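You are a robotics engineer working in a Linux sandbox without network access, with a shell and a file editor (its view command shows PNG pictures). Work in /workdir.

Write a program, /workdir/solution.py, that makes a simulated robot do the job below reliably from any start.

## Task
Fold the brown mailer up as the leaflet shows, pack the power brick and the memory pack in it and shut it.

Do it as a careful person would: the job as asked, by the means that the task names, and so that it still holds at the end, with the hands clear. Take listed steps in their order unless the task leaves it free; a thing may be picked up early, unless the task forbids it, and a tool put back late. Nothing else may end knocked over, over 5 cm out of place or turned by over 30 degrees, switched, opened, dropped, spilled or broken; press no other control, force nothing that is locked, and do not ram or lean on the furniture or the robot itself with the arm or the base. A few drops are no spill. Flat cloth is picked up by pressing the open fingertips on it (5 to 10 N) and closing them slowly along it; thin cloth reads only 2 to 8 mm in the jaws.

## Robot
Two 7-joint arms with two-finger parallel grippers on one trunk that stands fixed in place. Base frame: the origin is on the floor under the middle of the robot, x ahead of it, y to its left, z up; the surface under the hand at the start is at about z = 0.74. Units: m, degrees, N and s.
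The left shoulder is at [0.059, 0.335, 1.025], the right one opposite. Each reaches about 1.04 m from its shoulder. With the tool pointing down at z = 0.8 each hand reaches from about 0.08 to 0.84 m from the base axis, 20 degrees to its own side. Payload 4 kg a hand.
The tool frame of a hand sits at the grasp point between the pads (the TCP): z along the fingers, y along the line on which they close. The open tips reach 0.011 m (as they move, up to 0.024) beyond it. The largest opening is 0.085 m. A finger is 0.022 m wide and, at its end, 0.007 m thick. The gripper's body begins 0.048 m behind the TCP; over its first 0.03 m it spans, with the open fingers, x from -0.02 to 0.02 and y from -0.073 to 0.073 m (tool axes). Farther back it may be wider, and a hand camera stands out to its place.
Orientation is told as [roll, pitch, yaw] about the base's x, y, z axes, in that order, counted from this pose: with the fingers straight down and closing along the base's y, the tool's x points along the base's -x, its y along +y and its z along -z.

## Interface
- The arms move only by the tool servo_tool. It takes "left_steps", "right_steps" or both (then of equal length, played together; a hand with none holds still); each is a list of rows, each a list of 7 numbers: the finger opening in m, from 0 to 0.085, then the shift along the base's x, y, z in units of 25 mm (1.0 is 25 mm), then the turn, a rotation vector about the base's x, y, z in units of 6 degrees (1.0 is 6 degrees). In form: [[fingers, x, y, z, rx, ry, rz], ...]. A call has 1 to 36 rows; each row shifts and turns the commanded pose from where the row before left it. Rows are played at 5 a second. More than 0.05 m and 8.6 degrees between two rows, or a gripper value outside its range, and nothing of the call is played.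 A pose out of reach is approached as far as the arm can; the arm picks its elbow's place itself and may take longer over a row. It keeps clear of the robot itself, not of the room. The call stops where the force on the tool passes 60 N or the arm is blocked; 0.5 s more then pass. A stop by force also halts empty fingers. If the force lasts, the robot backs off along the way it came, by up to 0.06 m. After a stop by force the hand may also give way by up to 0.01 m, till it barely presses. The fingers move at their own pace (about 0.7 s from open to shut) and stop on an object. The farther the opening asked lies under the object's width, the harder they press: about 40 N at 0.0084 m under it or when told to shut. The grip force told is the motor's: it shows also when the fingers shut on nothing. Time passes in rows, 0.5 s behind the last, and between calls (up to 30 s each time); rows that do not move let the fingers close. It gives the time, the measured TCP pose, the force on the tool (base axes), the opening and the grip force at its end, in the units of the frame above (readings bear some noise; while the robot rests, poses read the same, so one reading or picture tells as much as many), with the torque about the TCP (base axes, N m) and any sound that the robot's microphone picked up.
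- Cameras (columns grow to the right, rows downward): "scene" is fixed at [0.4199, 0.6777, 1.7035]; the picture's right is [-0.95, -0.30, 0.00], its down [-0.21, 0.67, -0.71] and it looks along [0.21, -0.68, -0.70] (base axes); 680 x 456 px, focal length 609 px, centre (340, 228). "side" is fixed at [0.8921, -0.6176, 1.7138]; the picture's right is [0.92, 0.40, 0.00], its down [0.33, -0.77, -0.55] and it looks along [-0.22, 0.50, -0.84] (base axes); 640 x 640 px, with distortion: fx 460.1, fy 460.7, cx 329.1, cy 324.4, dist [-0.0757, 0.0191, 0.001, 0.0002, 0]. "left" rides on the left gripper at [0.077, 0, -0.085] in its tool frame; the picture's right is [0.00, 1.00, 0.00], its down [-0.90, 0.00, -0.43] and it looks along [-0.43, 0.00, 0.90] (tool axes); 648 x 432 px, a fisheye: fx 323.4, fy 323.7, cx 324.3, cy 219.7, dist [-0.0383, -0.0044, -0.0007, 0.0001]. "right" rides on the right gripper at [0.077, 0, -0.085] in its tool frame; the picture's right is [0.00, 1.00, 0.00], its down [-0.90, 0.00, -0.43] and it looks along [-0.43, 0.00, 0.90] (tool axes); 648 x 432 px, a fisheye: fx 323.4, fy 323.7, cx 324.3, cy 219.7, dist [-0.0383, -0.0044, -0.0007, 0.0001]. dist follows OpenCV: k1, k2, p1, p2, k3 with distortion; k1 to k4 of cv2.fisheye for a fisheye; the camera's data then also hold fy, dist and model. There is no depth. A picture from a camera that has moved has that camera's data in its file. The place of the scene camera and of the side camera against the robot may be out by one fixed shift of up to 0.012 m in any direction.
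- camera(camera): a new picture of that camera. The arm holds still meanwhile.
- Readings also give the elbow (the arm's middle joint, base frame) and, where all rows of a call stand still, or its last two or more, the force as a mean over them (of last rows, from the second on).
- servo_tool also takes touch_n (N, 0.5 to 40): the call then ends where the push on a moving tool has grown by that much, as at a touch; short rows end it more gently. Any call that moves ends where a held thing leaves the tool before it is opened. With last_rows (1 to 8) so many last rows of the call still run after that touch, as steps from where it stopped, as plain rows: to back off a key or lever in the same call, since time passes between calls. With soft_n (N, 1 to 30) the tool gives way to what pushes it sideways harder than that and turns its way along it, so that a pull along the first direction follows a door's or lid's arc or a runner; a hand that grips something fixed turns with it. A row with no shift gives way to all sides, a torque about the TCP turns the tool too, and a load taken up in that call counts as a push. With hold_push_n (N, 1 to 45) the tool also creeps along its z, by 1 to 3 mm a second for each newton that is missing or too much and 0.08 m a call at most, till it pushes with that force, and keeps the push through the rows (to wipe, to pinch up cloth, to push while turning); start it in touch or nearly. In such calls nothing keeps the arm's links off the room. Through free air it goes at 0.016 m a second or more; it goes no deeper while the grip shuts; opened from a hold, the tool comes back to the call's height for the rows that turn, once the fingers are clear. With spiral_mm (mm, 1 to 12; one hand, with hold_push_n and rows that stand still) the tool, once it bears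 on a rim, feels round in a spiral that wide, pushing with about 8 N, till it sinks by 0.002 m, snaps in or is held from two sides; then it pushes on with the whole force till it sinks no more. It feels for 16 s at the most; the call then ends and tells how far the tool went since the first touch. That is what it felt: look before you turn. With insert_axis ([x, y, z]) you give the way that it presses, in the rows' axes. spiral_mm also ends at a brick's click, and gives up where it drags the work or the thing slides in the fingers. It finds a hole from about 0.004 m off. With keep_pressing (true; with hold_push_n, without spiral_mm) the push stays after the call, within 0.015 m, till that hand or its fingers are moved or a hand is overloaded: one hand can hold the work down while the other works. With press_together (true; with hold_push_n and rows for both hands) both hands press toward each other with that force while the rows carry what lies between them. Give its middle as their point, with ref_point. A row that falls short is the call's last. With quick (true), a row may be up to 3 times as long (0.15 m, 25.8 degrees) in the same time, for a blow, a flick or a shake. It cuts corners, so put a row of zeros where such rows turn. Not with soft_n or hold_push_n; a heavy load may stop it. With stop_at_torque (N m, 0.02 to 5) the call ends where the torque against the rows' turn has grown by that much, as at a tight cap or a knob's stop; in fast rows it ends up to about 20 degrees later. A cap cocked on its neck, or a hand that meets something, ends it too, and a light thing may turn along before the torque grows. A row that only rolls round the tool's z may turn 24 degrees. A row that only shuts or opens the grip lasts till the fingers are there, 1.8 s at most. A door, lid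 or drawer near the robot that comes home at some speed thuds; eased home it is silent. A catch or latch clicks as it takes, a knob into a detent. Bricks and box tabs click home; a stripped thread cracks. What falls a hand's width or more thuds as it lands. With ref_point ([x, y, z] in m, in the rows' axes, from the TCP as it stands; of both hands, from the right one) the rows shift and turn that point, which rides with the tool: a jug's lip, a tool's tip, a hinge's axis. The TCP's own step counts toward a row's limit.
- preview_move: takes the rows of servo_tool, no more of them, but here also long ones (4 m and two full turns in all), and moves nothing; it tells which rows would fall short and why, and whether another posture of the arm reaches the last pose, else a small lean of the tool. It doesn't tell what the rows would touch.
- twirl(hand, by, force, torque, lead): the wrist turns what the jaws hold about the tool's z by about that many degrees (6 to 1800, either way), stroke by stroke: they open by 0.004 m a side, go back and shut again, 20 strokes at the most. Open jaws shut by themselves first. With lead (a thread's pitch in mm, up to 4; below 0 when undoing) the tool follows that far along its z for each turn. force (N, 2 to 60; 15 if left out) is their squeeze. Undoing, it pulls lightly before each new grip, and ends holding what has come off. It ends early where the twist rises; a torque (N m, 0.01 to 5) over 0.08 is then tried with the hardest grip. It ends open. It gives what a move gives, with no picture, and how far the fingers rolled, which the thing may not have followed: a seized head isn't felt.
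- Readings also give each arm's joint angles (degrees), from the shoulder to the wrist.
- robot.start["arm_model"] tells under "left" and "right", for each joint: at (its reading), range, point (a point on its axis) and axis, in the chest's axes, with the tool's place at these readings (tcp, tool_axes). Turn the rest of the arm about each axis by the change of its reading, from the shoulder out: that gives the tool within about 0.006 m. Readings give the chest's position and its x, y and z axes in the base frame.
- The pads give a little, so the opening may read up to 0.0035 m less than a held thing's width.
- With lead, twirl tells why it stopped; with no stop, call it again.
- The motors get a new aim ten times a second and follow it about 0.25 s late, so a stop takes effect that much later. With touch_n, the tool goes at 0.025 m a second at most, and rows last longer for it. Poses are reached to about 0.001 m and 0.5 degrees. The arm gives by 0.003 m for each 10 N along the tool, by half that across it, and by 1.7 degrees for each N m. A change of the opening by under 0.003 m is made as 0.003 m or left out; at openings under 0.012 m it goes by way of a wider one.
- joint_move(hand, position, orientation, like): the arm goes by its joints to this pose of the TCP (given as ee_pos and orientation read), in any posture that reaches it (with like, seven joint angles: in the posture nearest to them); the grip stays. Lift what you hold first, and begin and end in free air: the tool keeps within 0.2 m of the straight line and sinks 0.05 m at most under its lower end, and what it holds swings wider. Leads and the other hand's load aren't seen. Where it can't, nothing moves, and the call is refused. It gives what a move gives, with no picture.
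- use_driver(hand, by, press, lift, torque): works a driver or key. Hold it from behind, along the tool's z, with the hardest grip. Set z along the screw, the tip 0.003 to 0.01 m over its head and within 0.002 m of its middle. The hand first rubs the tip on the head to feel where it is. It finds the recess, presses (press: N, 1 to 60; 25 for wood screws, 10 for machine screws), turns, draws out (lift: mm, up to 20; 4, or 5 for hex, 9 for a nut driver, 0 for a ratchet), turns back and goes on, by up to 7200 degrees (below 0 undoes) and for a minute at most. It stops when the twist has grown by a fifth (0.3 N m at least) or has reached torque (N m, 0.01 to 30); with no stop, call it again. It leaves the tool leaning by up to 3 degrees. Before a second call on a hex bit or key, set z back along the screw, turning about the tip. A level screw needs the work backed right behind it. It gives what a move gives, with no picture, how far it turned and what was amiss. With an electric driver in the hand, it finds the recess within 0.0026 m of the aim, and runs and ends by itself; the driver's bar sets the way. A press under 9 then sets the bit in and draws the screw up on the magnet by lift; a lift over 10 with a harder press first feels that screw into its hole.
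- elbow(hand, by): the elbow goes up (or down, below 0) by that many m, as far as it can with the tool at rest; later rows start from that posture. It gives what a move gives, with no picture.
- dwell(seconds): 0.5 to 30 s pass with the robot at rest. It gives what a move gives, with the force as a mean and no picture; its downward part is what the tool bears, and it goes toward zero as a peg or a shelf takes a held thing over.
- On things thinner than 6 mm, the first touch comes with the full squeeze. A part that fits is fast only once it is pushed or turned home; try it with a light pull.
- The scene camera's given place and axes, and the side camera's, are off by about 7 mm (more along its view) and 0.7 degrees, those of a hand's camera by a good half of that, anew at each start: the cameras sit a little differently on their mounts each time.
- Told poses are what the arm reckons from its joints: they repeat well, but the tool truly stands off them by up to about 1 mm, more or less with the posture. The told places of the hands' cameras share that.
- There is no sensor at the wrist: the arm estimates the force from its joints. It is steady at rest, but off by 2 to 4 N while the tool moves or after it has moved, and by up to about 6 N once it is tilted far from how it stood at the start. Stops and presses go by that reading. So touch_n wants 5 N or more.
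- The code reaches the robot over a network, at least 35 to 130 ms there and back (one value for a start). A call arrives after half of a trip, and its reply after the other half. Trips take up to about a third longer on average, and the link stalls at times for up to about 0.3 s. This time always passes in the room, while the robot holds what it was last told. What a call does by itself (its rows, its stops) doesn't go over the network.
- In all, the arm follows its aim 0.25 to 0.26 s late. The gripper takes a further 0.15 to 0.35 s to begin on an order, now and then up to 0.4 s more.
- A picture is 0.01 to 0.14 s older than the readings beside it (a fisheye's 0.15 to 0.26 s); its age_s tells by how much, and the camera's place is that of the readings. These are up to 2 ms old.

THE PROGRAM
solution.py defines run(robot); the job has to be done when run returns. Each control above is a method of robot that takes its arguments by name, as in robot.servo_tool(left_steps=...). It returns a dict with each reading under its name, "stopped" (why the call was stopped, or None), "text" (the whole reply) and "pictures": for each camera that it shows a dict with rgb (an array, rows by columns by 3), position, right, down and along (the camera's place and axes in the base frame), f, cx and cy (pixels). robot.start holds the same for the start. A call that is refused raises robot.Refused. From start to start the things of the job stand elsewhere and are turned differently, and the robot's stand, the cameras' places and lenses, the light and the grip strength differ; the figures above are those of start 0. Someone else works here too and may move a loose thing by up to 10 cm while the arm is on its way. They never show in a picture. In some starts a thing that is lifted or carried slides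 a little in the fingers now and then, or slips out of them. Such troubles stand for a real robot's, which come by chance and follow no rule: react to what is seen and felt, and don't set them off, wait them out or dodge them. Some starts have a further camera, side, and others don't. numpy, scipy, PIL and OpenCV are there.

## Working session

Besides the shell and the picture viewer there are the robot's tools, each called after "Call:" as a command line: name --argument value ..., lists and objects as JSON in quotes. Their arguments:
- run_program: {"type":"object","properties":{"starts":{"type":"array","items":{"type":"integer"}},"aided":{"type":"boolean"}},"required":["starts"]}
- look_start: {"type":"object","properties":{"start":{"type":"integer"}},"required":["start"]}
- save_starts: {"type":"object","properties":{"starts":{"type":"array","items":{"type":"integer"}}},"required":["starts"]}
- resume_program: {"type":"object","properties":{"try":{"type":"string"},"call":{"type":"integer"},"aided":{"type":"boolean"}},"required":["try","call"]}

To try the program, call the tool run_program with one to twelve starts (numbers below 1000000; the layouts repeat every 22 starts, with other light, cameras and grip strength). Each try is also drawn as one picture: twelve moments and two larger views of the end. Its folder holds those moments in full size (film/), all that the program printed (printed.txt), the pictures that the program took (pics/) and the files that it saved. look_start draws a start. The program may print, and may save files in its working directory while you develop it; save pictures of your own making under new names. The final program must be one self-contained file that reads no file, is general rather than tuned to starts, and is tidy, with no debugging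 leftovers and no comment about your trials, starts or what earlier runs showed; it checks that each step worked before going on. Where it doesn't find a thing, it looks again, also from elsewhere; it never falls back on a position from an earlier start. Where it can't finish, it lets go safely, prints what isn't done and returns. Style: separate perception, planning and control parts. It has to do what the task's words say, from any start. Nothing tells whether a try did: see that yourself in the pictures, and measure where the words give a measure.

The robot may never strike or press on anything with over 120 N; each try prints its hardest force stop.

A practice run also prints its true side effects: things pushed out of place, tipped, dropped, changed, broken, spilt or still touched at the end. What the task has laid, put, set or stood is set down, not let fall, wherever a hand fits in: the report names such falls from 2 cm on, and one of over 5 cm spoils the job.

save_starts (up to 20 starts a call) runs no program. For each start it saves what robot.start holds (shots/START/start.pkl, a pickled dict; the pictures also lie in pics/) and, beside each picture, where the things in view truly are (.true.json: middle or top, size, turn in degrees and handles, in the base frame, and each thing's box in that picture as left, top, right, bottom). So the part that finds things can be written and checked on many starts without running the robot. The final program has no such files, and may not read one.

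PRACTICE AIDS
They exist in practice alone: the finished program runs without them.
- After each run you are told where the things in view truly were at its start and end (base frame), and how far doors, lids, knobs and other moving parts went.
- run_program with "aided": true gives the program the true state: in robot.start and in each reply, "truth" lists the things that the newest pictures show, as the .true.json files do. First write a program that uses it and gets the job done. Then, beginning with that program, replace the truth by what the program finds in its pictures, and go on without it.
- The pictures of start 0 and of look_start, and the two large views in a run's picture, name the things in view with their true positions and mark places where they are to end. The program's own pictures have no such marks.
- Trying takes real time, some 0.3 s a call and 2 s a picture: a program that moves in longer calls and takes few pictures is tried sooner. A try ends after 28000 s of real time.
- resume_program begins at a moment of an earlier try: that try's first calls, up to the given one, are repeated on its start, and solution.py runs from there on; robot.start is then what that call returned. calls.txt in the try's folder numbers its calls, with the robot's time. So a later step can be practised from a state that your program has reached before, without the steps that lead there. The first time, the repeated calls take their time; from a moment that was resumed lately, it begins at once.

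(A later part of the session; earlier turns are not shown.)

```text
truly, parts that move: brown mailer right inner wall turns from 90 (shut) to 0 (open) degrees: 0 at the start, 0 to 109.2 on the way, 88.8 at the end; brown mailer right wall top turns from 90 (shut) to 0 (open) degrees: 0 at the start, 0 to 97.8 on the way, 90.6 at the end; brown mailer right outer wall turns from 90 (shut) to 0 (open) degrees: 0 at the start, 0 to 93.3 on the way, 89.6 at the end; brown mailer right back ear turns from 90 (shut) to 0 (open) degrees: 0 at the start, -1.1 to 145.7 on the way, 89.6 at the end; brown mailer right front ear turns from 90 (shut) to 0 (open) degrees: -0 at the start, -1.6 to 149.8 on the way, 89.5 at the end; brown mailer right lid wing turns from 90 (shut) to 0 (open) degrees: 0 at the start, -0.2 to 155.7 on the way, 90.4 at the end; brown mailer back wall turns from 90 (shut) to 0 (open) degrees: -0 at the start, -0 to 136.9 on the way, 91.1 at the end; brown mailer lid turns from 90 (shut) to 0 (open) degrees: -0 at the start, -3.1 to 91.1 on the way, 91.1 at the end
Trying again: the left hand does not hold what it should
The mailer is folded, packed and shut.

start 163: the program ran to its end; ended at 1116 s after 431 calls; force stops 0; side effects: none; picture: runs/106_start163/film.png
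truly, at the start (base frame, m): brown mailer middle [0.446, -0.004, 0.741], turned -76.0 degrees; power brick middle [0.637, 0.251, 0.752], turned -157.0 degrees; brown mailer inside top [0.45, -0.003, 0.743], turned -76.0 degrees; memory pack middle [0.629, -0.268, 0.749], turned 5.0 degrees; brown mailer left back ear middle [0.507, 0.142, 0.741], turned to 0.0 degrees (shut 90.0, open 0.0); brown mailer right inner wall middle [0.497, -0.209, 0.741], turned to 0.0 degrees (shut 90.0, open 0.0); brown mailer right wall top middle [0.489, -0.174, 0.741], turned to 0.0 degrees (shut 90.0, open 0.0); brown mailer left wall top middle [0.404, 0.166, 0.741], turned to 0.0 degrees (shut 90.0, open 0.0); brown mailer left inner wall middle [0.395, 0.201, 0.741], turned to 0.0 degrees (shut 90.0, open 0.0); brown mailer left lid wing middle [0.602, 0.156, 0.741], turned to 0.0 degrees (shut 90.0, open 0.0); brown mailer left outer wall middle [0.413, 0.129, 0.741], turned to 0.0 degrees (shut 90.0, open 0.0); brown mailer right outer wall middle [0.48, -0.137, 0.741], turned to 0.0 degrees (shut 90.0, open 0.0); brown mailer right front ear middle [0.386, -0.151, 0.741], turned to -0.0 degrees (shut 90.0, open 0.0); brown mailer right back ear middle [0.568, -0.105, 0.741], turned to 0.0 degrees (shut 90.0, open 0.0); brown mailer back wall middle [0.539, 0.019, 0.741], turned to -0.0 degrees (shut 90.0, open 0.0); brown mailer lid middle [0.63, 0.042, 0.741], turned to -0.0 degrees (shut 90.0, open 0.0)
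truly, at the end (base frame, m): brown mailer middle [0.558, 0.034, 0.741], turned -92.0 degrees; power brick middle [0.564, 0.051, 0.755], turned -1.0 degrees; brown mailer inside top [0.562, 0.034, 0.743], turned -92.0 degrees; memory pack middle [0.564, -0.022, 0.752], turned 177.0 degrees; brown mailer right wall top middle [0.555, -0.066, 0.809], turned to 92.6 degrees (shut 90.0, open 0.0); brown mailer left wall top middle [0.56, 0.134, 0.809], turned to 92.5 degrees (shut 90.0, open 0.0); brown mailer right front ear middle [0.521, -0.065, 0.775], turned to 89.5 degrees (shut 90.0, open 0.0); brown mailer left front ear middle [0.526, 0.135, 0.775], turned to 89.5 degrees (shut 90.0, open 0.0); brown mailer right outer wall middle [0.555, -0.069, 0.776], turned to 89.6 degrees (shut 90.0, open 0.0); brown mailer right lid wing middle [0.556, -0.057, 0.782], turned to 91.6 degrees (shut 90.0, open 0.0); brown mailer right inner wall middle [0.555, -0.062, 0.776], turned to 86.8 degrees (shut 90.0, open 0.0); brown mailer left outer wall middle [0.56, 0.138, 0.776], turned to 89.6 degrees (shut 90.0, open 0.0); brown mailer left lid wing middle [0.561, 0.125, 0.782], turned to 91.5 degrees (shut 90.0, open 0.0); brown mailer left inner wall middle [0.56, 0.131, 0.776], turned to 86.9 degrees (shut 90.0, open 0.0); brown mailer right back ear middle [0.588, -0.067, 0.774], turned to 89.6 degrees (shut 90.0, open 0.0); brown mailer left back ear middle [0.594, 0.133, 0.774], turned to 89.6 degrees (shut 90.0, open 0.0)
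truly, parts that move: brown mailer left back ear turns from 90 (shut) to 0 (open) degrees: 0 at the start, -3.6 to 149.7 on the way, 89.6 at the end; brown mailer right inner wall turns from 90 (shut) to 0 (open) degrees: 0 at the start, 0 to 109.5 on the way, 86.8 at the end; brown mailer right wall top turns from 90 (shut) to 0 (open) degrees: 0 at the start, 0 to 98.3 on the way, 92.6 at the end; brown mailer left wall top turns from 90 (shut) to 0 (open) degrees: 0 at the start, 0 to 98.9 on the way, 92.5 at the end; brown mailer left inner wall turns from 90 (shut) to 0 (open) degrees: 0 at the start, 0 to 109.8 on the way, 86.9 at the end; brown mailer left lid wing turns from 90 (shut) to 0 (open) degrees: 0 at the start, -1.8 to 156.8 on the way, 91.5 at the end; brown mailer left outer wall turns from 90 (shut) to 0 (open) degrees: 0 at the start, -0.1 to 90.4 on the way, 89.6 at the end; brown mailer right outer wall turns from 90 (shut) to 0 (open) degrees: 0 at the start, 0 to 93.3 on the way, 89.6 at the end
Trying again: the left hand does not hold what it should
The mailer is folded, packed and shut.

start 164: the program ran to its end; ended at 1153 s after 456 calls; force stops 0; side effects: none; picture: runs/106_start164/film.png
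truly, at the start (base frame, m): brown mailer middle [0.574, -0.013, 0.741], turned 121.0 degrees; power brick middle [0.668, 0.404, 0.752], turned -75.0 degrees; brown mailer inside top [0.571, -0.015, 0.743], turned 121.0 degrees; memory pack middle [0.831, -0.333, 0.749], turned 69.0 degrees; brown mailer left lid wing middle [0.472, -0.212, 0.741], turned to 0.0 degrees (shut 90.0, open 0.0); brown mailer left back ear middle [0.559, -0.171, 0.741], turned to 0.0 degrees (shut 90.0, open 0.0); brown mailer left inner wall middle [0.683, -0.194, 0.741], turned to 0.0 degrees (shut 90.0, open 0.0); brown mailer left wall top middle [0.664, -0.163, 0.741], turned to 0.0 degrees (shut 90.0, open 0.0); brown mailer left outer wall middle [0.645, -0.131, 0.741], turned to -0.0 degrees (shut 90.0, open 0.0); brown mailer lid middle [0.412, -0.111, 0.741], turned to -0.0 degrees (shut 90.0, open 0.0); brown mailer back wall middle [0.492, -0.063, 0.741], turned to -0.0 degrees (shut 90.0, open 0.0); brown mailer tuck flap middle [0.335, -0.158, 0.741], turned to -0.0 degrees (shut 90.0, open 0.0); brown mailer left front ear middle [0.721, -0.074, 0.741], turned to -0.0 degrees (shut 90.0, open 0.0); brown mailer front wall middle [0.656, 0.036, 0.741], turned to 0.0 degrees (shut 90.0, open 0.0); brown mailer right lid wing middle [0.351, -0.011, 0.741], turned to 0.0 degrees (shut 90.0, open 0.0); brown mailer right back ear middle [0.428, 0.047, 0.741], turned to 0.0 degrees (shut 90.0, open 0.0)
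truly, at the end (base frame, m): brown mailer middle [0.555, 0.035, 0.741], turned -90.0 degrees; power brick middle [0.561, 0.052, 0.755], turned -1.0 degrees; brown mailer inside top [0.559, 0.035, 0.743], turned -90.0 degrees; memory pack middle [0.566, -0.019, 0.752], turned -174.0 degrees; brown mailer right wall top middle [0.556, -0.065, 0.81], turned to 90.2 degrees (shut 90.0, open 0.0); brown mailer left wall top middle [0.554, 0.135, 0.809], turned to 92.5 degrees (shut 90.0, open 0.0); brown mailer left front ear middle [0.52, 0.135, 0.775], turned to 89.5 degrees (shut 90.0, open 0.0); brown mailer right lid wing middle [0.556, -0.057, 0.782], turned to 91.1 degrees (shut 90.0, open 0.0); brown mailer right outer wall middle [0.556, -0.069, 0.776], turned to 89.6 degrees (shut 90.0, open 0.0); brown mailer right inner wall middle [0.556, -0.062, 0.776], turned to 89.2 degrees (shut 90.0, open 0.0); brown mailer left outer wall middle [0.554, 0.138, 0.776], turned to 89.6 degrees (shut 90.0, open 0.0); brown mailer left lid wing middle [0.555, 0.127, 0.782], turned to 90.8 degrees (shut 90.0, open 0.0); brown mailer left inner wall middle [0.554, 0.131, 0.776], turned to 86.9 degrees (shut 90.0, open 0.0); brown mailer right back ear middle [0.589, -0.065, 0.774], turned to 89.6 degrees (shut 90.0, open 0.0); brown mailer left back ear middle [0.587, 0.135, 0.774], turned to 89.6 degrees (shut 90.0, open 0.0); brown mailer lid middle [0.555, 0.035, 0.808], turned to 90.7 degrees (shut 90.0, open 0.0)
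truly, parts that move: brown mailer left lid wing turns from 90 (shut) to 0 (open) degrees: 0 at the start, -1.5 to 156.7 on the way, 90.8 at the end; brown mailer left back ear turns from 90 (shut) to 0 (open) degrees: 0 at the start, -3.5 to 152.7 on the way, 89.6 at the end; brown mailer left inner wall turns from 90 (shut) to 0 (open) degrees: 0 at the start, 0 to 109.6 on the way, 86.9 at the end; brown mailer left wall top turns from 90 (shut) to 0 (open) degrees: 0 at the start, 0 to 99.4 on the way, 92.5 at the end; brown mailer left outer wall turns from 90 (shut) to 0 (open) degrees: -0 at the start, -0.1 to 90.4 on the way, 89.6 at the end; brown mailer lid turns from 90 (shut) to 0 (open) degrees: -0 at the start, -2.7 to 90.7 on the way, 90.7 at the end; brown mailer back wall turns from 90 (shut) to 0 (open) degrees: -0 at the start, -0 to 136.9 on the way, 91.1 at the end; brown mailer tuck flap turns from 90 (shut) to 0 (open) degrees: -0 at the start, -0 to 118.2 on the way, 88.9 at the end
The mailer is folded, packed and shut.

start 165: the program ran to its end; ended at 1105 s after 423 calls; force stops 0; side effects: none; picture: runs/106_start165/film.png
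truly, at the start (base frame, m): brown mailer middle [0.599, 0.021, 0.741], turned -81.0 degrees; power brick middle [0.644, 0.355, 0.752], turned -165.0 degrees; brown mailer inside top [0.603, 0.022, 0.743], turned -81.0 degrees; memory pack middle [0.923, -0.274, 0.749], turned -131.0 degrees; brown mailer right inner wall middle [0.633, -0.188, 0.741], turned to 0.0 degrees (shut 90.0, open 0.0); brown mailer right front ear middle [0.526, -0.12, 0.741], turned to -0.0 degrees (shut 90.0, open 0.0); brown mailer right wall top middle [0.627, -0.152, 0.741], turned to 0.0 degrees (shut 90.0, open 0.0); brown mailer right outer wall middle [0.621, -0.115, 0.741], turned to 0.0 degrees (shut 90.0, open 0.0); brown mailer left inner wall middle [0.564, 0.23, 0.741], turned to 0.0 degrees (shut 90.0, open 0.0); brown mailer left wall top middle [0.57, 0.194, 0.741], turned to 0.0 degrees (shut 90.0, open 0.0); brown mailer left front ear middle [0.485, 0.132, 0.741], turned to -0.0 degrees (shut 90.0, open 0.0); brown mailer left outer wall middle [0.576, 0.157, 0.741], turned to 0.0 degrees (shut 90.0, open 0.0); brown mailer right back ear middle [0.712, -0.09, 0.741], turned to 0.0 degrees (shut 90.0, open 0.0); brown mailer front wall middle [0.505, 0.006, 0.741], turned to 0.0 degrees (shut 90.0, open 0.0); brown mailer left back ear middle [0.671, 0.162, 0.741], turned to 0.0 degrees (shut 90.0, open 0.0); brown mailer right lid wing middle [0.805, -0.064, 0.741], turned to 0.0 degrees (shut 90.0, open 0.0)
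truly, at the end (base frame, m): brown mailer middle [0.566, 0.033, 0.741], turned -87.0 degrees; power brick middle [0.572, 0.049, 0.755], turned -177.0 degrees; brown mailer inside top [0.57, 0.033, 0.743], turned -87.0 degrees; memory pack middle [0.581, -0.02, 0.752], turned -171.0 degrees; brown mailer left wall top middle [0.56, 0.133, 0.809], turned to 92.7 degrees (shut 90.0, open 0.0); brown mailer right wall top middle [0.571, -0.067, 0.809], turned to 92.3 degrees (shut 90.0, open 0.0); brown mailer left front ear middle [0.526, 0.131, 0.775], turned to 89.5 degrees (shut 90.0, open 0.0); brown mailer right front ear middle [0.537, -0.069, 0.775], turned to 89.5 degrees (shut 90.0, open 0.0); brown mailer left outer wall middle [0.56, 0.136, 0.776], turned to 89.6 degrees (shut 90.0, open 0.0); brown mailer left lid wing middle [0.561, 0.125, 0.782], turned to 90.6 degrees (shut 90.0, open 0.0); brown mailer left inner wall middle [0.56, 0.129, 0.776], turned to 86.7 degrees (shut 90.0, open 0.0); brown mailer right outer wall middle [0.572, -0.07, 0.776], turned to 89.6 degrees (shut 90.0, open 0.0); brown mailer right lid wing middle [0.571, -0.058, 0.782], turned to 91.6 degrees (shut 90.0, open 0.0); brown mailer right inner wall middle [0.571, -0.063, 0.776], turned to 87.1 degrees (shut 90.0, open 0.0); brown mailer left back ear middle [0.593, 0.135, 0.774], turned to 89.6 degrees (shut 90.0, open 0.0); brown mailer right back ear middle [0.605, -0.065, 0.774], turned to 89.6 degrees (shut 90.0, open 0.0)
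truly, parts that move: brown mailer right inner wall turns from 90 (shut) to 0 (open) degrees: 0 at the start, 0 to 109 on the way, 87.1 at the end; brown mailer right front ear turns from 90 (shut) to 0 (open) degrees: -0 at the start, -1.6 to 148.5 on the way, 89.5 at the end; brown mailer right wall top turns from 90 (shut) to 0 (open) degrees: 0 at the start, 0 to 98.4 on the way, 92.3 at the end; brown mailer right outer wall turns from 90 (shut) to 0 (open) degrees: 0 at the start, 0 to 93.2 on the way, 89.6 at the end; brown mailer left inner wall turns from 90 (shut) to 0 (open) degrees: 0 at the start, 0 to 108.2 on the way, 86.7 at the end; brown mailer left wall top turns from 90 (shut) to 0 (open) degrees: 0 at the start, 0 to 98.6 on the way, 92.7 at the end; brown mailer left front ear turns from 90 (shut) to 0 (open) degrees: -0 at the start, -1.6 to 146.5 on the way, 89.5 at the end; brown mailer left outer wall turns from 90 (shut) to 0 (open) degrees: 0 at the start, -0.1 to 90.4 on the way, 89.6 at the end
The mailer is folded, packed and shut.

start 166: the program ran to its end; ended at 1206 s after 509 calls; force stops 0; side effects: none; picture: runs/106_start166/film.png
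truly, at the start (base frame, m): brown mailer middle [0.523, 0.04, 0.741], turned -88.0 degrees; power brick middle [0.686, 0.352, 0.752], turned -131.0 degrees; brown mailer inside top [0.527, 0.04, 0.743], turned -88.0 degrees; memory pack middle [0.709, -0.197, 0.749], turned -4.0 degrees; brown mailer left inner wall middle [0.517, 0.251, 0.741], turned to 0.0 degrees (shut 90.0, open 0.0); brown mailer left wall top middle [0.518, 0.215, 0.741], turned to 0.0 degrees (shut 90.0, open 0.0); brown mailer left outer wall middle [0.519, 0.177, 0.741], turned to 0.0 degrees (shut 90.0, open 0.0); brown mailer left front ear middle [0.425, 0.164, 0.741], turned to -0.0 degrees (shut 90.0, open 0.0); brown mailer right inner wall middle [0.53, -0.172, 0.741], turned to 0.0 degrees (shut 90.0, open 0.0); brown mailer right wall top middle [0.529, -0.135, 0.741], turned to 0.0 degrees (shut 90.0, open 0.0); brown mailer left back ear middle [0.614, 0.17, 0.741], turned to 0.0 degrees (shut 90.0, open 0.0); brown mailer right outer wall middle [0.528, -0.098, 0.741], turned to 0.0 degrees (shut 90.0, open 0.0); brown mailer right front ear middle [0.433, -0.091, 0.741], turned to -0.0 degrees (shut 90.0, open 0.0); brown mailer right back ear middle [0.621, -0.085, 0.741], turned to 0.0 degrees (shut 90.0, open 0.0); brown mailer front wall middle [0.428, 0.037, 0.741], turned to 0.0 degrees (shut 90.0, open 0.0); brown mailer left lid wing middle [0.71, 0.163, 0.741], turned to 0.0 degrees (shut 90.0, open 0.0)
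truly, at the end (base frame, m): brown mailer middle [0.551, 0.062, 0.741], turned -90.0 degrees; power brick middle [0.724, 0.42, 0.752], turned 52.0 degrees; brown mailer inside top [0.555, 0.062, 0.743], turned -90.0 degrees; memory pack middle [0.723, -0.308, 0.749], turned 137.0 degrees; brown mailer right lid wing middle [0.644, -0.055, 0.866], turned to 0.0 degrees (shut 90.0, open 0.0); brown mailer left inner wall middle [0.552, 0.253, 0.805], turned to 0.8 degrees (shut 90.0, open 0.0); brown mailer right inner wall middle [0.551, -0.052, 0.814], turned to 72.2 degrees (shut 90.0, open 0.0); brown mailer right wall top middle [0.551, -0.083, 0.798], turned to 33.8 degrees (shut 90.0, open 0.0); brown mailer left lid wing middle [0.646, 0.179, 0.866], turned to -1.4 degrees (shut 90.0, open 0.0); brown mailer left wall top middle [0.552, 0.224, 0.783], turned to 0.7 degrees (shut 90.0, open 0.0); brown mailer tuck flap middle [0.667, 0.062, 0.953], turned to 0.8 degrees (shut 90.0, open 0.0); brown mailer right front ear middle [0.51, -0.04, 0.779], turned to 84.7 degrees (shut 90.0, open 0.0); brown mailer right outer wall middle [0.551, -0.062, 0.768], turned to 51.8 degrees (shut 90.0, open 0.0); brown mailer right back ear middle [0.594, -0.04, 0.78], turned to 85.5 degrees (shut 90.0, open 0.0); brown mailer left front ear middle [0.511, 0.164, 0.779], turned to 87.1 degrees (shut 90.0, open 0.0); brown mailer left outer wall middle [0.552, 0.194, 0.761], turned to 35.5 degrees (shut 90.0, open 0.0)
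truly, parts that move: brown mailer left inner wall turns from 90 (shut) to 0 (open) degrees: 0 at the start, 0 to 6.1 on the way, 0.8 at the end; brown mailer left wall top turns from 90 (shut) to 0 (open) degrees: 0 at the start, 0 to 6.8 on the way, 0.7 at the end; brown mailer left outer wall turns from 90 (shut) to 0 (open) degrees: 0 at the start, -0.1 to 85.4 on the way, 35.5 at the end; brown mailer left front ear turns from 90 (shut) to 0 (open) degrees: -0 at the start, -1.4 to 150.8 on the way, 87.1 at the end; brown mailer right inner wall turns from 90 (shut) to 0 (open) degrees: 0 at the start, 0 to 120.9 on the way, 72.2 at the end; brown mailer right wall top turns from 90 (shut) to 0 (open) degrees: 0 at the start, 0 to 74.9 on the way, 33.8 at the end; brown mailer left back ear turns from 90 (shut) to 0 (open) degrees: 0 at the start, -3.5 to 149.8 on the way, 86 at the end; brown mailer right outer wall turns from 90 (shut) to 0 (open) degrees: 0 at the start, 0 to 93.3 on the way, 51.8 at the end
Stopped: the right side wall did not stay folded. Not done: rolling the side walls over the ears, packing the two things, folding the lid's wings, shutting the lid.

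start 167: the program ran to its end; ended at 1053 s after 417 calls; force stops 0; side effects: none; picture: runs/106_start167/film.png
truly, at the start (base frame, m): brown mailer middle [0.566, 0.066, 0.741], turned -131.0 degrees; power brick middle [0.646, 0.382, 0.752], turned -108.0 degrees; brown mailer inside top [0.569, 0.064, 0.743], turned -131.0 degrees; memory pack middle [0.813, -0.275, 0.749], turned -63.0 degrees; brown mailer left front ear middle [0.579, 0.224, 0.741], turned to -0.0 degrees (shut 90.0, open 0.0); brown mailer left wall top middle [0.681, 0.198, 0.741], turned to 0.0 degrees (shut 90.0, open 0.0); brown mailer left outer wall middle [0.657, 0.17, 0.741], turned to 0.0 degrees (shut 90.0, open 0.0); brown mailer left inner wall middle [0.705, 0.226, 0.741], turned to 0.0 degrees (shut 90.0, open 0.0); brown mailer front wall middle [0.494, 0.129, 0.741], turned to 0.0 degrees (shut 90.0, open 0.0); brown mailer left back ear middle [0.721, 0.1, 0.741], turned to 0.0 degrees (shut 90.0, open 0.0); brown mailer right front ear middle [0.411, 0.032, 0.741], turned to -0.0 degrees (shut 90.0, open 0.0); brown mailer back wall middle [0.638, 0.003, 0.741], turned to -0.0 degrees (shut 90.0, open 0.0); brown mailer right outer wall middle [0.476, -0.037, 0.741], turned to 0.0 degrees (shut 90.0, open 0.0)
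truly, at the end (base frame, m): brown mailer middle [0.553, 0.034, 0.741], turned -90.0 degrees; power brick middle [0.56, 0.05, 0.755], turned 0.0 degrees; brown mailer inside top [0.557, 0.034, 0.743], turned -90.0 degrees; memory pack middle [0.562, -0.019, 0.752], turned 5.0 degrees; brown mailer right wall top middle [0.553, -0.066, 0.809], turned to 92.1 degrees (shut 90.0, open 0.0); brown mailer left wall top middle [0.553, 0.135, 0.809], turned to 92.5 degrees (shut 90.0, open 0.0); brown mailer right front ear middle [0.519, -0.066, 0.775], turned to 89.5 degrees (shut 90.0, open 0.0); brown mailer left front ear middle [0.519, 0.134, 0.775], turned to 89.5 degrees (shut 90.0, open 0.0); brown mailer right outer wall middle [0.553, -0.069, 0.776], turned to 89.6 degrees (shut 90.0, open 0.0); brown mailer right lid wing middle [0.554, -0.057, 0.782], turned to 92.3 degrees (shut 90.0, open 0.0); brown mailer left outer wall middle [0.553, 0.138, 0.776], turned to 89.6 degrees (shut 90.0, open 0.0); brown mailer right inner wall middle [0.553, -0.062, 0.776], turned to 87.3 degrees (shut 90.0, open 0.0); brown mailer left lid wing middle [0.554, 0.125, 0.782], turned to 93.1 degrees (shut 90.0, open 0.0); brown mailer left inner wall middle [0.553, 0.131, 0.776], turned to 86.9 degrees (shut 90.0, open 0.0); brown mailer right back ear middle [0.586, -0.066, 0.774], turned to 89.6 degrees (shut 90.0, open 0.0); brown mailer left back ear middle [0.586, 0.134, 0.774], turned to 89.6 degrees (shut 90.0, open 0.0)
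truly, parts that move: brown mailer left front ear turns from 90 (shut) to 0 (open) degrees: -0 at the start, -1.9 to 148.9 on the way, 89.5 at the end; brown mailer left wall top turns from 90 (shut) to 0 (open) degrees: 0 at the start, 0 to 98.7 on the way, 92.5 at the end; brown mailer left outer wall turns from 90 (shut) to 0 (open) degrees: 0 at the start, -0.1 to 90.4 on the way, 89.6 at the end; brown mailer left inner wall turns from 90 (shut) to 0 (open) degrees: 0 at the start, 0 to 108.6 on the way, 86.9 at the end; brown mailer front wall turns from 90 (shut) to 0 (open) degrees: 0 at the start, 0 to 135.3 on the way, 89.2 at the end; brown mailer left back ear turns from 90 (shut) to 0 (open) degrees: 0 at the start, -3.7 to 151.8 on the way, 89.6 at the end; brown mailer right front ear turns from 90 (shut) to 0 (open) degrees: -0 at the start, -1.9 to 148.4 on the way, 89.5 at the end; brown mailer back wall turns from 90 (shut) to 0 (open) degrees: -0 at the start, -0 to 137.1 on the way, 91.1 at the end
The mailer is folded, packed and shut.

start 168: the program ran to its end; ended at 1179 s after 456 calls; force stops 0; side effects: none; picture: runs/106_start168/film.png
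truly, at the start (base frame, m): brown mailer middle [0.557, 0.087, 0.741], turned -69.0 degrees; power brick middle [0.634, 0.39, 0.752], turned -59.0 degrees; brown mailer inside top [0.561, 0.088, 0.743], turned -69.0 degrees; memory pack middle [0.699, -0.349, 0.749], turned 80.0 degrees; brown mailer left inner wall middle [0.48, 0.284, 0.741], turned to 0.0 degrees (shut 90.0, open 0.0); brown mailer left wall top middle [0.493, 0.249, 0.741], turned to 0.0 degrees (shut 90.0, open 0.0); brown mailer right front ear middle [0.516, -0.067, 0.741], turned to -0.0 degrees (shut 90.0, open 0.0); brown mailer left back ear middle [0.598, 0.24, 0.741], turned to 0.0 degrees (shut 90.0, open 0.0); brown mailer left outer wall middle [0.507, 0.215, 0.741], turned to 0.0 degrees (shut 90.0, open 0.0); brown mailer right inner wall middle [0.634, -0.11, 0.741], turned to 0.0 degrees (shut 90.0, open 0.0); brown mailer right wall top middle [0.621, -0.076, 0.741], turned to 0.0 degrees (shut 90.0, open 0.0); brown mailer right outer wall middle [0.607, -0.041, 0.741], turned to 0.0 degrees (shut 90.0, open 0.0); brown mailer left lid wing middle [0.691, 0.265, 0.741], turned to 0.0 degrees (shut 90.0, open 0.0); brown mailer left front ear middle [0.423, 0.171, 0.741], turned to -0.0 degrees (shut 90.0, open 0.0); brown mailer front wall middle [0.468, 0.052, 0.741], turned to 0.0 degrees (shut 90.0, open 0.0); brown mailer right back ear middle [0.691, 0.002, 0.741], turned to 0.0 degrees (shut 90.0, open 0.0)
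truly, at the end (base frame, m): brown mailer middle [0.549, 0.035, 0.741], turned -89.0 degrees; power brick middle [0.556, 0.051, 0.755], turned 1.0 degrees; brown mailer inside top [0.553, 0.035, 0.743], turned -89.0 degrees; memory pack middle [0.562, -0.02, 0.752], turned -174.0 degrees; brown mailer right wall top middle [0.55, -0.065, 0.81], turned to 88.9 degrees (shut 90.0, open 0.0); brown mailer left wall top middle [0.548, 0.136, 0.809], turned to 92.6 degrees (shut 90.0, open 0.0); brown mailer right front ear middle [0.516, -0.065, 0.775], turned to 89.5 degrees (shut 90.0, open 0.0); brown mailer left front ear middle [0.514, 0.135, 0.775], turned to 89.5 degrees (shut 90.0, open 0.0); brown mailer right outer wall middle [0.55, -0.068, 0.776], turned to 89.6 degrees (shut 90.0, open 0.0); brown mailer right lid wing middle [0.551, -0.056, 0.782], turned to 91.4 degrees (shut 90.0, open 0.0); brown mailer left outer wall middle [0.548, 0.139, 0.776], turned to 89.6 degrees (shut 90.0, open 0.0); brown mailer left lid wing middle [0.549, 0.126, 0.782], turned to 93.3 degrees (shut 90.0, open 0.0); brown mailer right inner wall middle [0.55, -0.061, 0.776], turned to 90.5 degrees (shut 90.0, open 0.0); brown mailer left inner wall middle [0.548, 0.132, 0.776], turned to 86.8 degrees (shut 90.0, open 0.0); brown mailer right back ear middle [0.584, -0.064, 0.774], turned to 89.6 degrees (shut 90.0, open 0.0); brown mailer left back ear middle [0.582, 0.136, 0.774], turned to 89.6 degrees (shut 90.0, open 0.0)
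truly, parts that move: brown mailer left inner wall turns from 90 (shut) to 0 (open) degrees: 0 at the start, 0 to 108.3 on the way, 86.8 at the end; brown mailer left wall top turns from 90 (shut) to 0 (open) degrees: 0 at the start, 0 to 98.9 on the way, 92.6 at the end; brown mailer right front ear turns from 90 (shut) to 0 (open) degrees: -0 at the start, -2.6 to 147 on the way, 89.5 at the end; brown mailer left back ear turns from 90 (shut) to 0 (open) degrees: 0 at the start, -3.6 to 152.6 on the way, 89.6 at the end; brown mailer left outer wall turns from 90 (shut) to 0 (open) degrees: 0 at the start, -0.1 to 90.4 on the way, 89.6 at the end; brown mailer right inner wall turns from 90 (shut) to 0 (open) degrees: 0 at the start, 0 to 109.9 on the way, 90.5 at the end; brown mailer right wall top turns from 90 (shut) to 0 (open) degrees: 0 at the start, 0 to 97.8 on the way, 88.9 at the end; brown mailer right outer wall turns from 90 (shut) to 0 (open) degrees: 0 at the start, 0 to 93.1 on the way, 89.6 at the end
Trying again: the left hand does not hold what it should
Trying again: the left hand does not hold what it should
Trying again: the right hand does not hold what it should
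The mailer is folded, packed and shut.

start 169: the program ran to its end; ended at 1154 s after 447 calls; force stops 0; side effects: none; picture: runs/106_start169/film.png
truly, at the start (base frame, m): brown mailer middle [0.519, 0.09, 0.741], turned -60.0 degrees; power brick middle [0.772, 0.35, 0.752], turned -64.0 degrees; brown mailer inside top [0.522, 0.092, 0.743], turned -60.0 degrees; memory pack middle [0.74, -0.161, 0.749], turned 113.0 degrees; brown mailer left lid wing middle [0.625, 0.287, 0.741], turned to 0.0 degrees (shut 90.0, open 0.0); brown mailer left back ear middle [0.537, 0.248, 0.741], turned to 0.0 degrees (shut 90.0, open 0.0); brown mailer left inner wall middle [0.413, 0.274, 0.741], turned to 0.0 degrees (shut 90.0, open 0.0); brown mailer left wall top middle [0.432, 0.242, 0.741], turned to 0.0 degrees (shut 90.0, open 0.0); brown mailer left outer wall middle [0.45, 0.21, 0.741], turned to 0.0 degrees (shut 90.0, open 0.0); brown mailer right front ear middle [0.501, -0.067, 0.741], turned to -0.0 degrees (shut 90.0, open 0.0); brown mailer lid middle [0.683, 0.185, 0.741], turned to -0.0 degrees (shut 90.0, open 0.0); brown mailer back wall middle [0.602, 0.138, 0.741], turned to -0.0 degrees (shut 90.0, open 0.0); brown mailer front wall middle [0.436, 0.043, 0.741], turned to 0.0 degrees (shut 90.0, open 0.0); brown mailer right outer wall middle [0.587, -0.029, 0.741], turned to 0.0 degrees (shut 90.0, open 0.0); brown mailer tuck flap middle [0.761, 0.23, 0.741], turned to -0.0 degrees (shut 90.0, open 0.0); brown mailer right wall top middle [0.606, -0.061, 0.741], turned to 0.0 degrees (shut 90.0, open 0.0)
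truly, at the end (base frame, m): brown mailer middle [0.55, 0.035, 0.741], turned -90.0 degrees; power brick middle [0.557, 0.051, 0.755], turned 0.0 degrees; brown mailer inside top [0.554, 0.035, 0.743], turned -90.0 degrees; memory pack middle [0.559, -0.02, 0.752], turned -177.0 degrees; brown mailer right wall top middle [0.549, -0.066, 0.809], turned to 92.6 degrees (shut 90.0, open 0.0); brown mailer left wall top middle [0.55, 0.135, 0.809], turned to 92.7 degrees (shut 90.0, open 0.0); brown mailer right front ear middle [0.515, -0.065, 0.775], turned to 89.5 degrees (shut 90.0, open 0.0); brown mailer left front ear middle [0.516, 0.135, 0.775], turned to 89.5 degrees (shut 90.0, open 0.0); brown mailer right outer wall middle [0.549, -0.069, 0.776], turned to 89.6 degrees (shut 90.0, open 0.0); brown mailer right lid wing middle [0.55, -0.056, 0.782], turned to 93.1 degrees (shut 90.0, open 0.0); brown mailer right inner wall middle [0.549, -0.062, 0.776], turned to 86.8 degrees (shut 90.0, open 0.0); brown mailer left outer wall middle [0.55, 0.138, 0.776], turned to 89.6 degrees (shut 90.0, open 0.0); brown mailer left lid wing middle [0.551, 0.126, 0.782], turned to 92.4 degrees (shut 90.0, open 0.0); brown mailer left inner wall middle [0.55, 0.131, 0.776], turned to 86.7 degrees (shut 90.0, open 0.0); brown mailer right back ear middle [0.582, -0.066, 0.774], turned to 89.6 degrees (shut 90.0, open 0.0); brown mailer left back ear middle [0.584, 0.134, 0.774], turned to 89.6 degrees (shut 90.0, open 0.0)
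truly, parts that move: brown mailer left lid wing turns from 90 (shut) to 0 (open) degrees: 0 at the start, -1.1 to 158.6 on the way, 92.4 at the end; brown mailer left back ear turns from 90 (shut) to 0 (open) degrees: 0 at the start, -3.6 to 152.4 on the way, 89.6 at the end; brown mailer left inner wall turns from 90 (shut) to 0 (open) degrees: 0 at the start, 0 to 108.9 on the way, 86.7 at the end; brown mailer left wall top turns from 90 (shut) to 0 (open) degrees: 0 at the start, 0 to 98.9 on the way, 92.7 at the end; brown mailer left outer wall turns from 90 (shut) to 0 (open) degrees: 0 at the start, -0.1 to 90.4 on the way, 89.6 at the end; brown mailer right front ear turns from 90 (shut) to 0 (open) degrees: -0 at the start, -1.5 to 147.9 on the way, 89.5 at the end; brown mailer lid turns from 90 (shut) to 0 (open) degrees: -0 at the start, -2.7 to 91.1 on the way, 91.1 at the end; brown mailer back wall turns from 90 (shut) to 0 (open) degrees: -0 at the start, -0 to 137 on the way, 91.1 at the end
The mailer is folded, packed and shut.

start 170: the program ran to its end; ended at 1049 s after 403 calls; force stops 0; side effects: none; picture: runs/106_start170/film.png
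truly, at the start (base frame, m): brown mailer middle [0.599, 0.003, 0.741], turned -94.0 degrees; power brick middle [0.735, 0.278, 0.752], turned -146.0 degrees; brown mailer inside top [0.603, 0.003, 0.743], turned -94.0 degrees; memory pack middle [0.802, -0.39, 0.749], turned 58.0 degrees
truly, at the end (base frame, m): brown mailer middle [0.554, 0.031, 0.741], turned -89.0 degrees; power brick middle [0.56, 0.047, 0.755], turned -179.0 degrees; brown mailer inside top [0.558, 0.031, 0.743], turned -89.0 degrees; memory pack middle [0.567, -0.022, 0.752], turned 8.0 degrees; brown mailer right wall top middle [0.556, -0.069, 0.809], turned to 90.6 degrees (shut 90.0, open 0.0); brown mailer left wall top middle [0.552, 0.131, 0.809], turned to 92.6 degrees (shut 90.0, open 0.0); brown mailer right front ear middle [0.522, -0.07, 0.775], turned to 89.5 degrees (shut 90.0, open 0.0); brown mailer left front ear middle [0.518, 0.131, 0.775], turned to 89.5 degrees (shut 90.0, open 0.0); brown mailer right outer wall middle [0.556, -0.072, 0.776], turned to 89.6 degrees (shut 90.0, open 0.0); brown mailer right lid wing middle [0.557, -0.06, 0.782], turned to 90.5 degrees (shut 90.0, open 0.0); brown mailer left outer wall middle [0.552, 0.135, 0.776], turned to 89.6 degrees (shut 90.0, open 0.0); brown mailer left lid wing middle [0.553, 0.124, 0.782], turned to 89.3 degrees (shut 90.0, open 0.0); brown mailer right inner wall middle [0.556, -0.065, 0.776], turned to 88.8 degrees (shut 90.0, open 0.0); brown mailer left inner wall middle [0.552, 0.128, 0.776], turned to 86.8 degrees (shut 90.0, open 0.0); brown mailer left back ear middle [0.586, 0.132, 0.774], turned to 89.6 degrees (shut 90.0, open 0.0); brown mailer right back ear middle [0.59, -0.068, 0.774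], turned to 89.6 degrees (shut 90.0, open 0.0)
truly, parts that move: brown mailer right front ear turns from 90 (shut) to 0 (open) degrees: -0 at the start, -1.1 to 147.9 on the way, 89.5 at the end; brown mailer right inner wall turns from 90 (shut) to 0 (open) degrees: 0 at the start, 0 to 109.4 on the way, 88.8 at the end; brown mailer right wall top turns from 90 (shut) to 0 (open) degrees: 0 at the start, 0 to 98.1 on the way, 90.6 at the end; brown mailer left front ear turns from 90 (shut) to 0 (open) degrees: -0 at the start, -1.1 to 152.6 on the way, 89.5 at the end; brown mailer right outer wall turns from 90 (shut) to 0 (open) degrees: 0 at the start, 0 to 93.4 on the way, 89.6 at the end; brown mailer left inner wall turns from 90 (shut) to 0 (open) degrees: 0 at the start, 0 to 109.6 on the way, 86.8 at the end; brown mailer left wall top turns from 90 (shut) to 0 (open) degrees: 0 at the start, 0 to 98.8 on the way, 92.6 at the end; brown mailer left outer wall turns from 90 (shut) to 0 (open) degrees: 0 at the start, -0.1 to 90.4 on the way, 89.6 at the end
The mailer is folded, packed and shut.

start 171: the program ran to its end; ended at 1082 s after 433 calls; force stops 0; side effects: none; picture: runs/106_start171/film.png
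truly, at the start (base frame, m): brown mailer middle [0.517, 0.004, 0.741], turned -100.0 degrees; power brick middle [0.593, 0.294, 0.752], turned -24.0 degrees; brown mailer inside top [0.521, 0.004, 0.743], turned -100.0 degrees; memory pack middle [0.592, -0.272, 0.749], turned -140.0 degrees; brown mailer right inner wall middle [0.481, -0.204, 0.741], turned to 0.0 degrees (shut 90.0, open 0.0); brown mailer left front ear middle [0.446, 0.146, 0.741], turned to -0.0 degrees (shut 90.0, open 0.0); brown mailer right wall top middle [0.488, -0.168, 0.741], turned to 0.0 degrees (shut 90.0, open 0.0); brown mailer right outer wall middle [0.494, -0.131, 0.741], turned to 0.0 degrees (shut 90.0, open 0.0); brown mailer left outer wall middle [0.541, 0.14, 0.741], turned to 0.0 degrees (shut 90.0, open 0.0); brown mailer left wall top middle [0.547, 0.177, 0.741], turned to 0.0 degrees (shut 90.0, open 0.0); brown mailer left inner wall middle [0.553, 0.213, 0.741], turned to 0.0 degrees (shut 90.0, open 0.0); brown mailer right back ear middle [0.589, -0.137, 0.741], turned to 0.0 degrees (shut 90.0, open 0.0); brown mailer right front ear middle [0.403, -0.105, 0.741], turned to -0.0 degrees (shut 90.0, open 0.0); brown mailer front wall middle [0.424, 0.02, 0.741], turned to 0.0 degrees (shut 90.0, open 0.0); brown mailer left back ear middle [0.632, 0.114, 0.741], turned to 0.0 degrees (shut 90.0, open 0.0); brown mailer right lid wing middle [0.685, -0.144, 0.741], turned to 0.0 degrees (shut 90.0, open 0.0)
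truly, at the end (base frame, m): brown mailer middle [0.555, 0.035, 0.741], turned -89.0 degrees; power brick middle [0.56, 0.051, 0.755], turned 180.0 degrees; brown mailer inside top [0.559, 0.035, 0.743], turned -89.0 degrees; memory pack middle [0.568, -0.02, 0.752], turned 7.0 degrees; brown mailer left wall top middle [0.553, 0.135, 0.809], turned to 93.0 degrees (shut 90.0, open 0.0); brown mailer right wall top middle [0.556, -0.065, 0.809], turned to 91.4 degrees (shut 90.0, open 0.0); brown mailer right front ear middle [0.522, -0.066, 0.775], turned to 89.5 degrees (shut 90.0, open 0.0); brown mailer left front ear middle [0.519, 0.135, 0.775], turned to 89.5 degrees (shut 90.0, open 0.0); brown mailer left outer wall middle [0.553, 0.139, 0.776], turned to 89.6 degrees (shut 90.0, open 0.0); brown mailer right outer wall middle [0.556, -0.068, 0.776], turned to 89.6 degrees (shut 90.0, open 0.0); brown mailer left lid wing middle [0.554, 0.127, 0.782], turned to 90.6 degrees (shut 90.0, open 0.0); brown mailer right lid wing middle [0.557, -0.056, 0.782], turned to 92.9 degrees (shut 90.0, open 0.0); brown mailer right inner wall middle [0.556, -0.061, 0.776], turned to 88.0 degrees (shut 90.0, open 0.0); brown mailer left inner wall middle [0.553, 0.131, 0.776], turned to 86.4 degrees (shut 90.0, open 0.0); brown mailer left back ear middle [0.586, 0.136, 0.774], turned to 89.6 degrees (shut 90.0, open 0.0); brown mailer right back ear middle [0.59, -0.065, 0.774], turned to 89.6 degrees (shut 90.0, open 0.0)
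truly, parts that move: brown mailer right inner wall turns from 90 (shut) to 0 (open) degrees: 0 at the start, 0 to 109.2 on the way, 88 at the end; brown mailer left front ear turns from 90 (shut) to 0 (open) degrees: -0 at the start, -1.8 to 151.9 on the way, 89.5 at the end; brown mailer right wall top turns from 90 (shut) to 0 (open) degrees: 0 at the start, 0 to 98.2 on the way, 91.4 at the end; brown mailer right outer wall turns from 90 (shut) to 0 (open) degrees: 0 at the start, 0 to 93.1 on the way, 89.6 at the end; brown mailer left outer wall turns from 90 (shut) to 0 (open) degrees: 0 at the start, -0.1 to 90.4 on the way, 89.6 at the end; brown mailer left wall top turns from 90 (shut) to 0 (open) degrees: 0 at the start, 0 to 99 on the way, 93 at the end; brown mailer left inner wall turns from 90 (shut) to 0 (open) degrees: 0 at the start, 0 to 109.5 on the way, 86.4 at the end; brown mailer right back ear turns from 90 (shut) to 0 (open) degrees: 0 at the start, -1 to 145.7 on the way, 89.6 at the end
Trying again: the left hand does not hold what it should
The mailer is folded, packed and shut.
```

View /workdir/runs/106_start166/film.png

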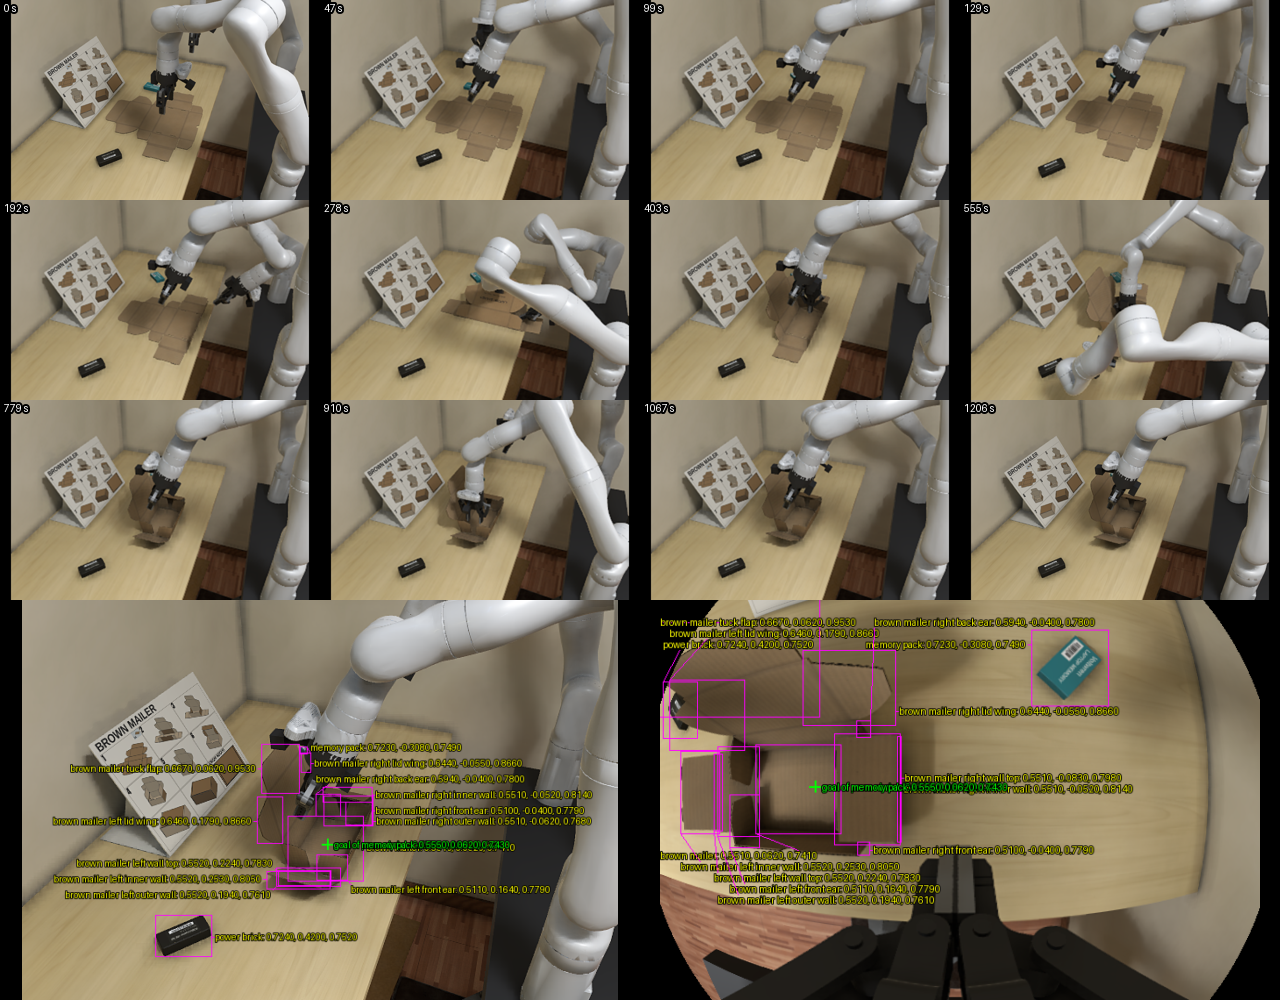

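```bash
cd /workdir && cp solution.py dev/solution_106.py && cp -r parts parts_bak_106 && for r in runs/106_start*; do echo $r $(grep -c dwell $r/calls.txt); done; cat runs/106_start166/printed.txt; ls runs/106_start166; ls runs/106_start166/pics | wc -l; ls parts; wc -l parts/*; head -5 runs/106_start166/calls.txt | cut -c1-300
```

```text
runs/106_start160 13
runs/106_start161 13
runs/106_start162 13
runs/106_start163 13
runs/106_start164 13
runs/106_start165 13
runs/106_start166 14
runs/106_start167 13
runs/106_start168 13
runs/106_start169 13
runs/106_start170 13
runs/106_start171 13
Stopped: the right side wall did not stay folded. Not done: rolling the side walls over the ears, packing the two things, folding the lid's wings, shutting the lid.
calls.txt
film
film.png
pics
printed.txt
solution.py
112
0_geometry.py
1_perception.py
2_planning.py
3_items.py
4_control.py
5_job.py
   332 parts/0_geometry.py
   497 parts/1_perception.py
   733 parts/2_planning.py
   170 parts/3_items.py
   187 parts/4_control.py
   332 parts/5_job.py
  2251 total
1 7.6 s servo_tool
2 8.5 s joint_move
3 9.3 s joint_move
4 9.3 s camera
5 9.4 s camera
```

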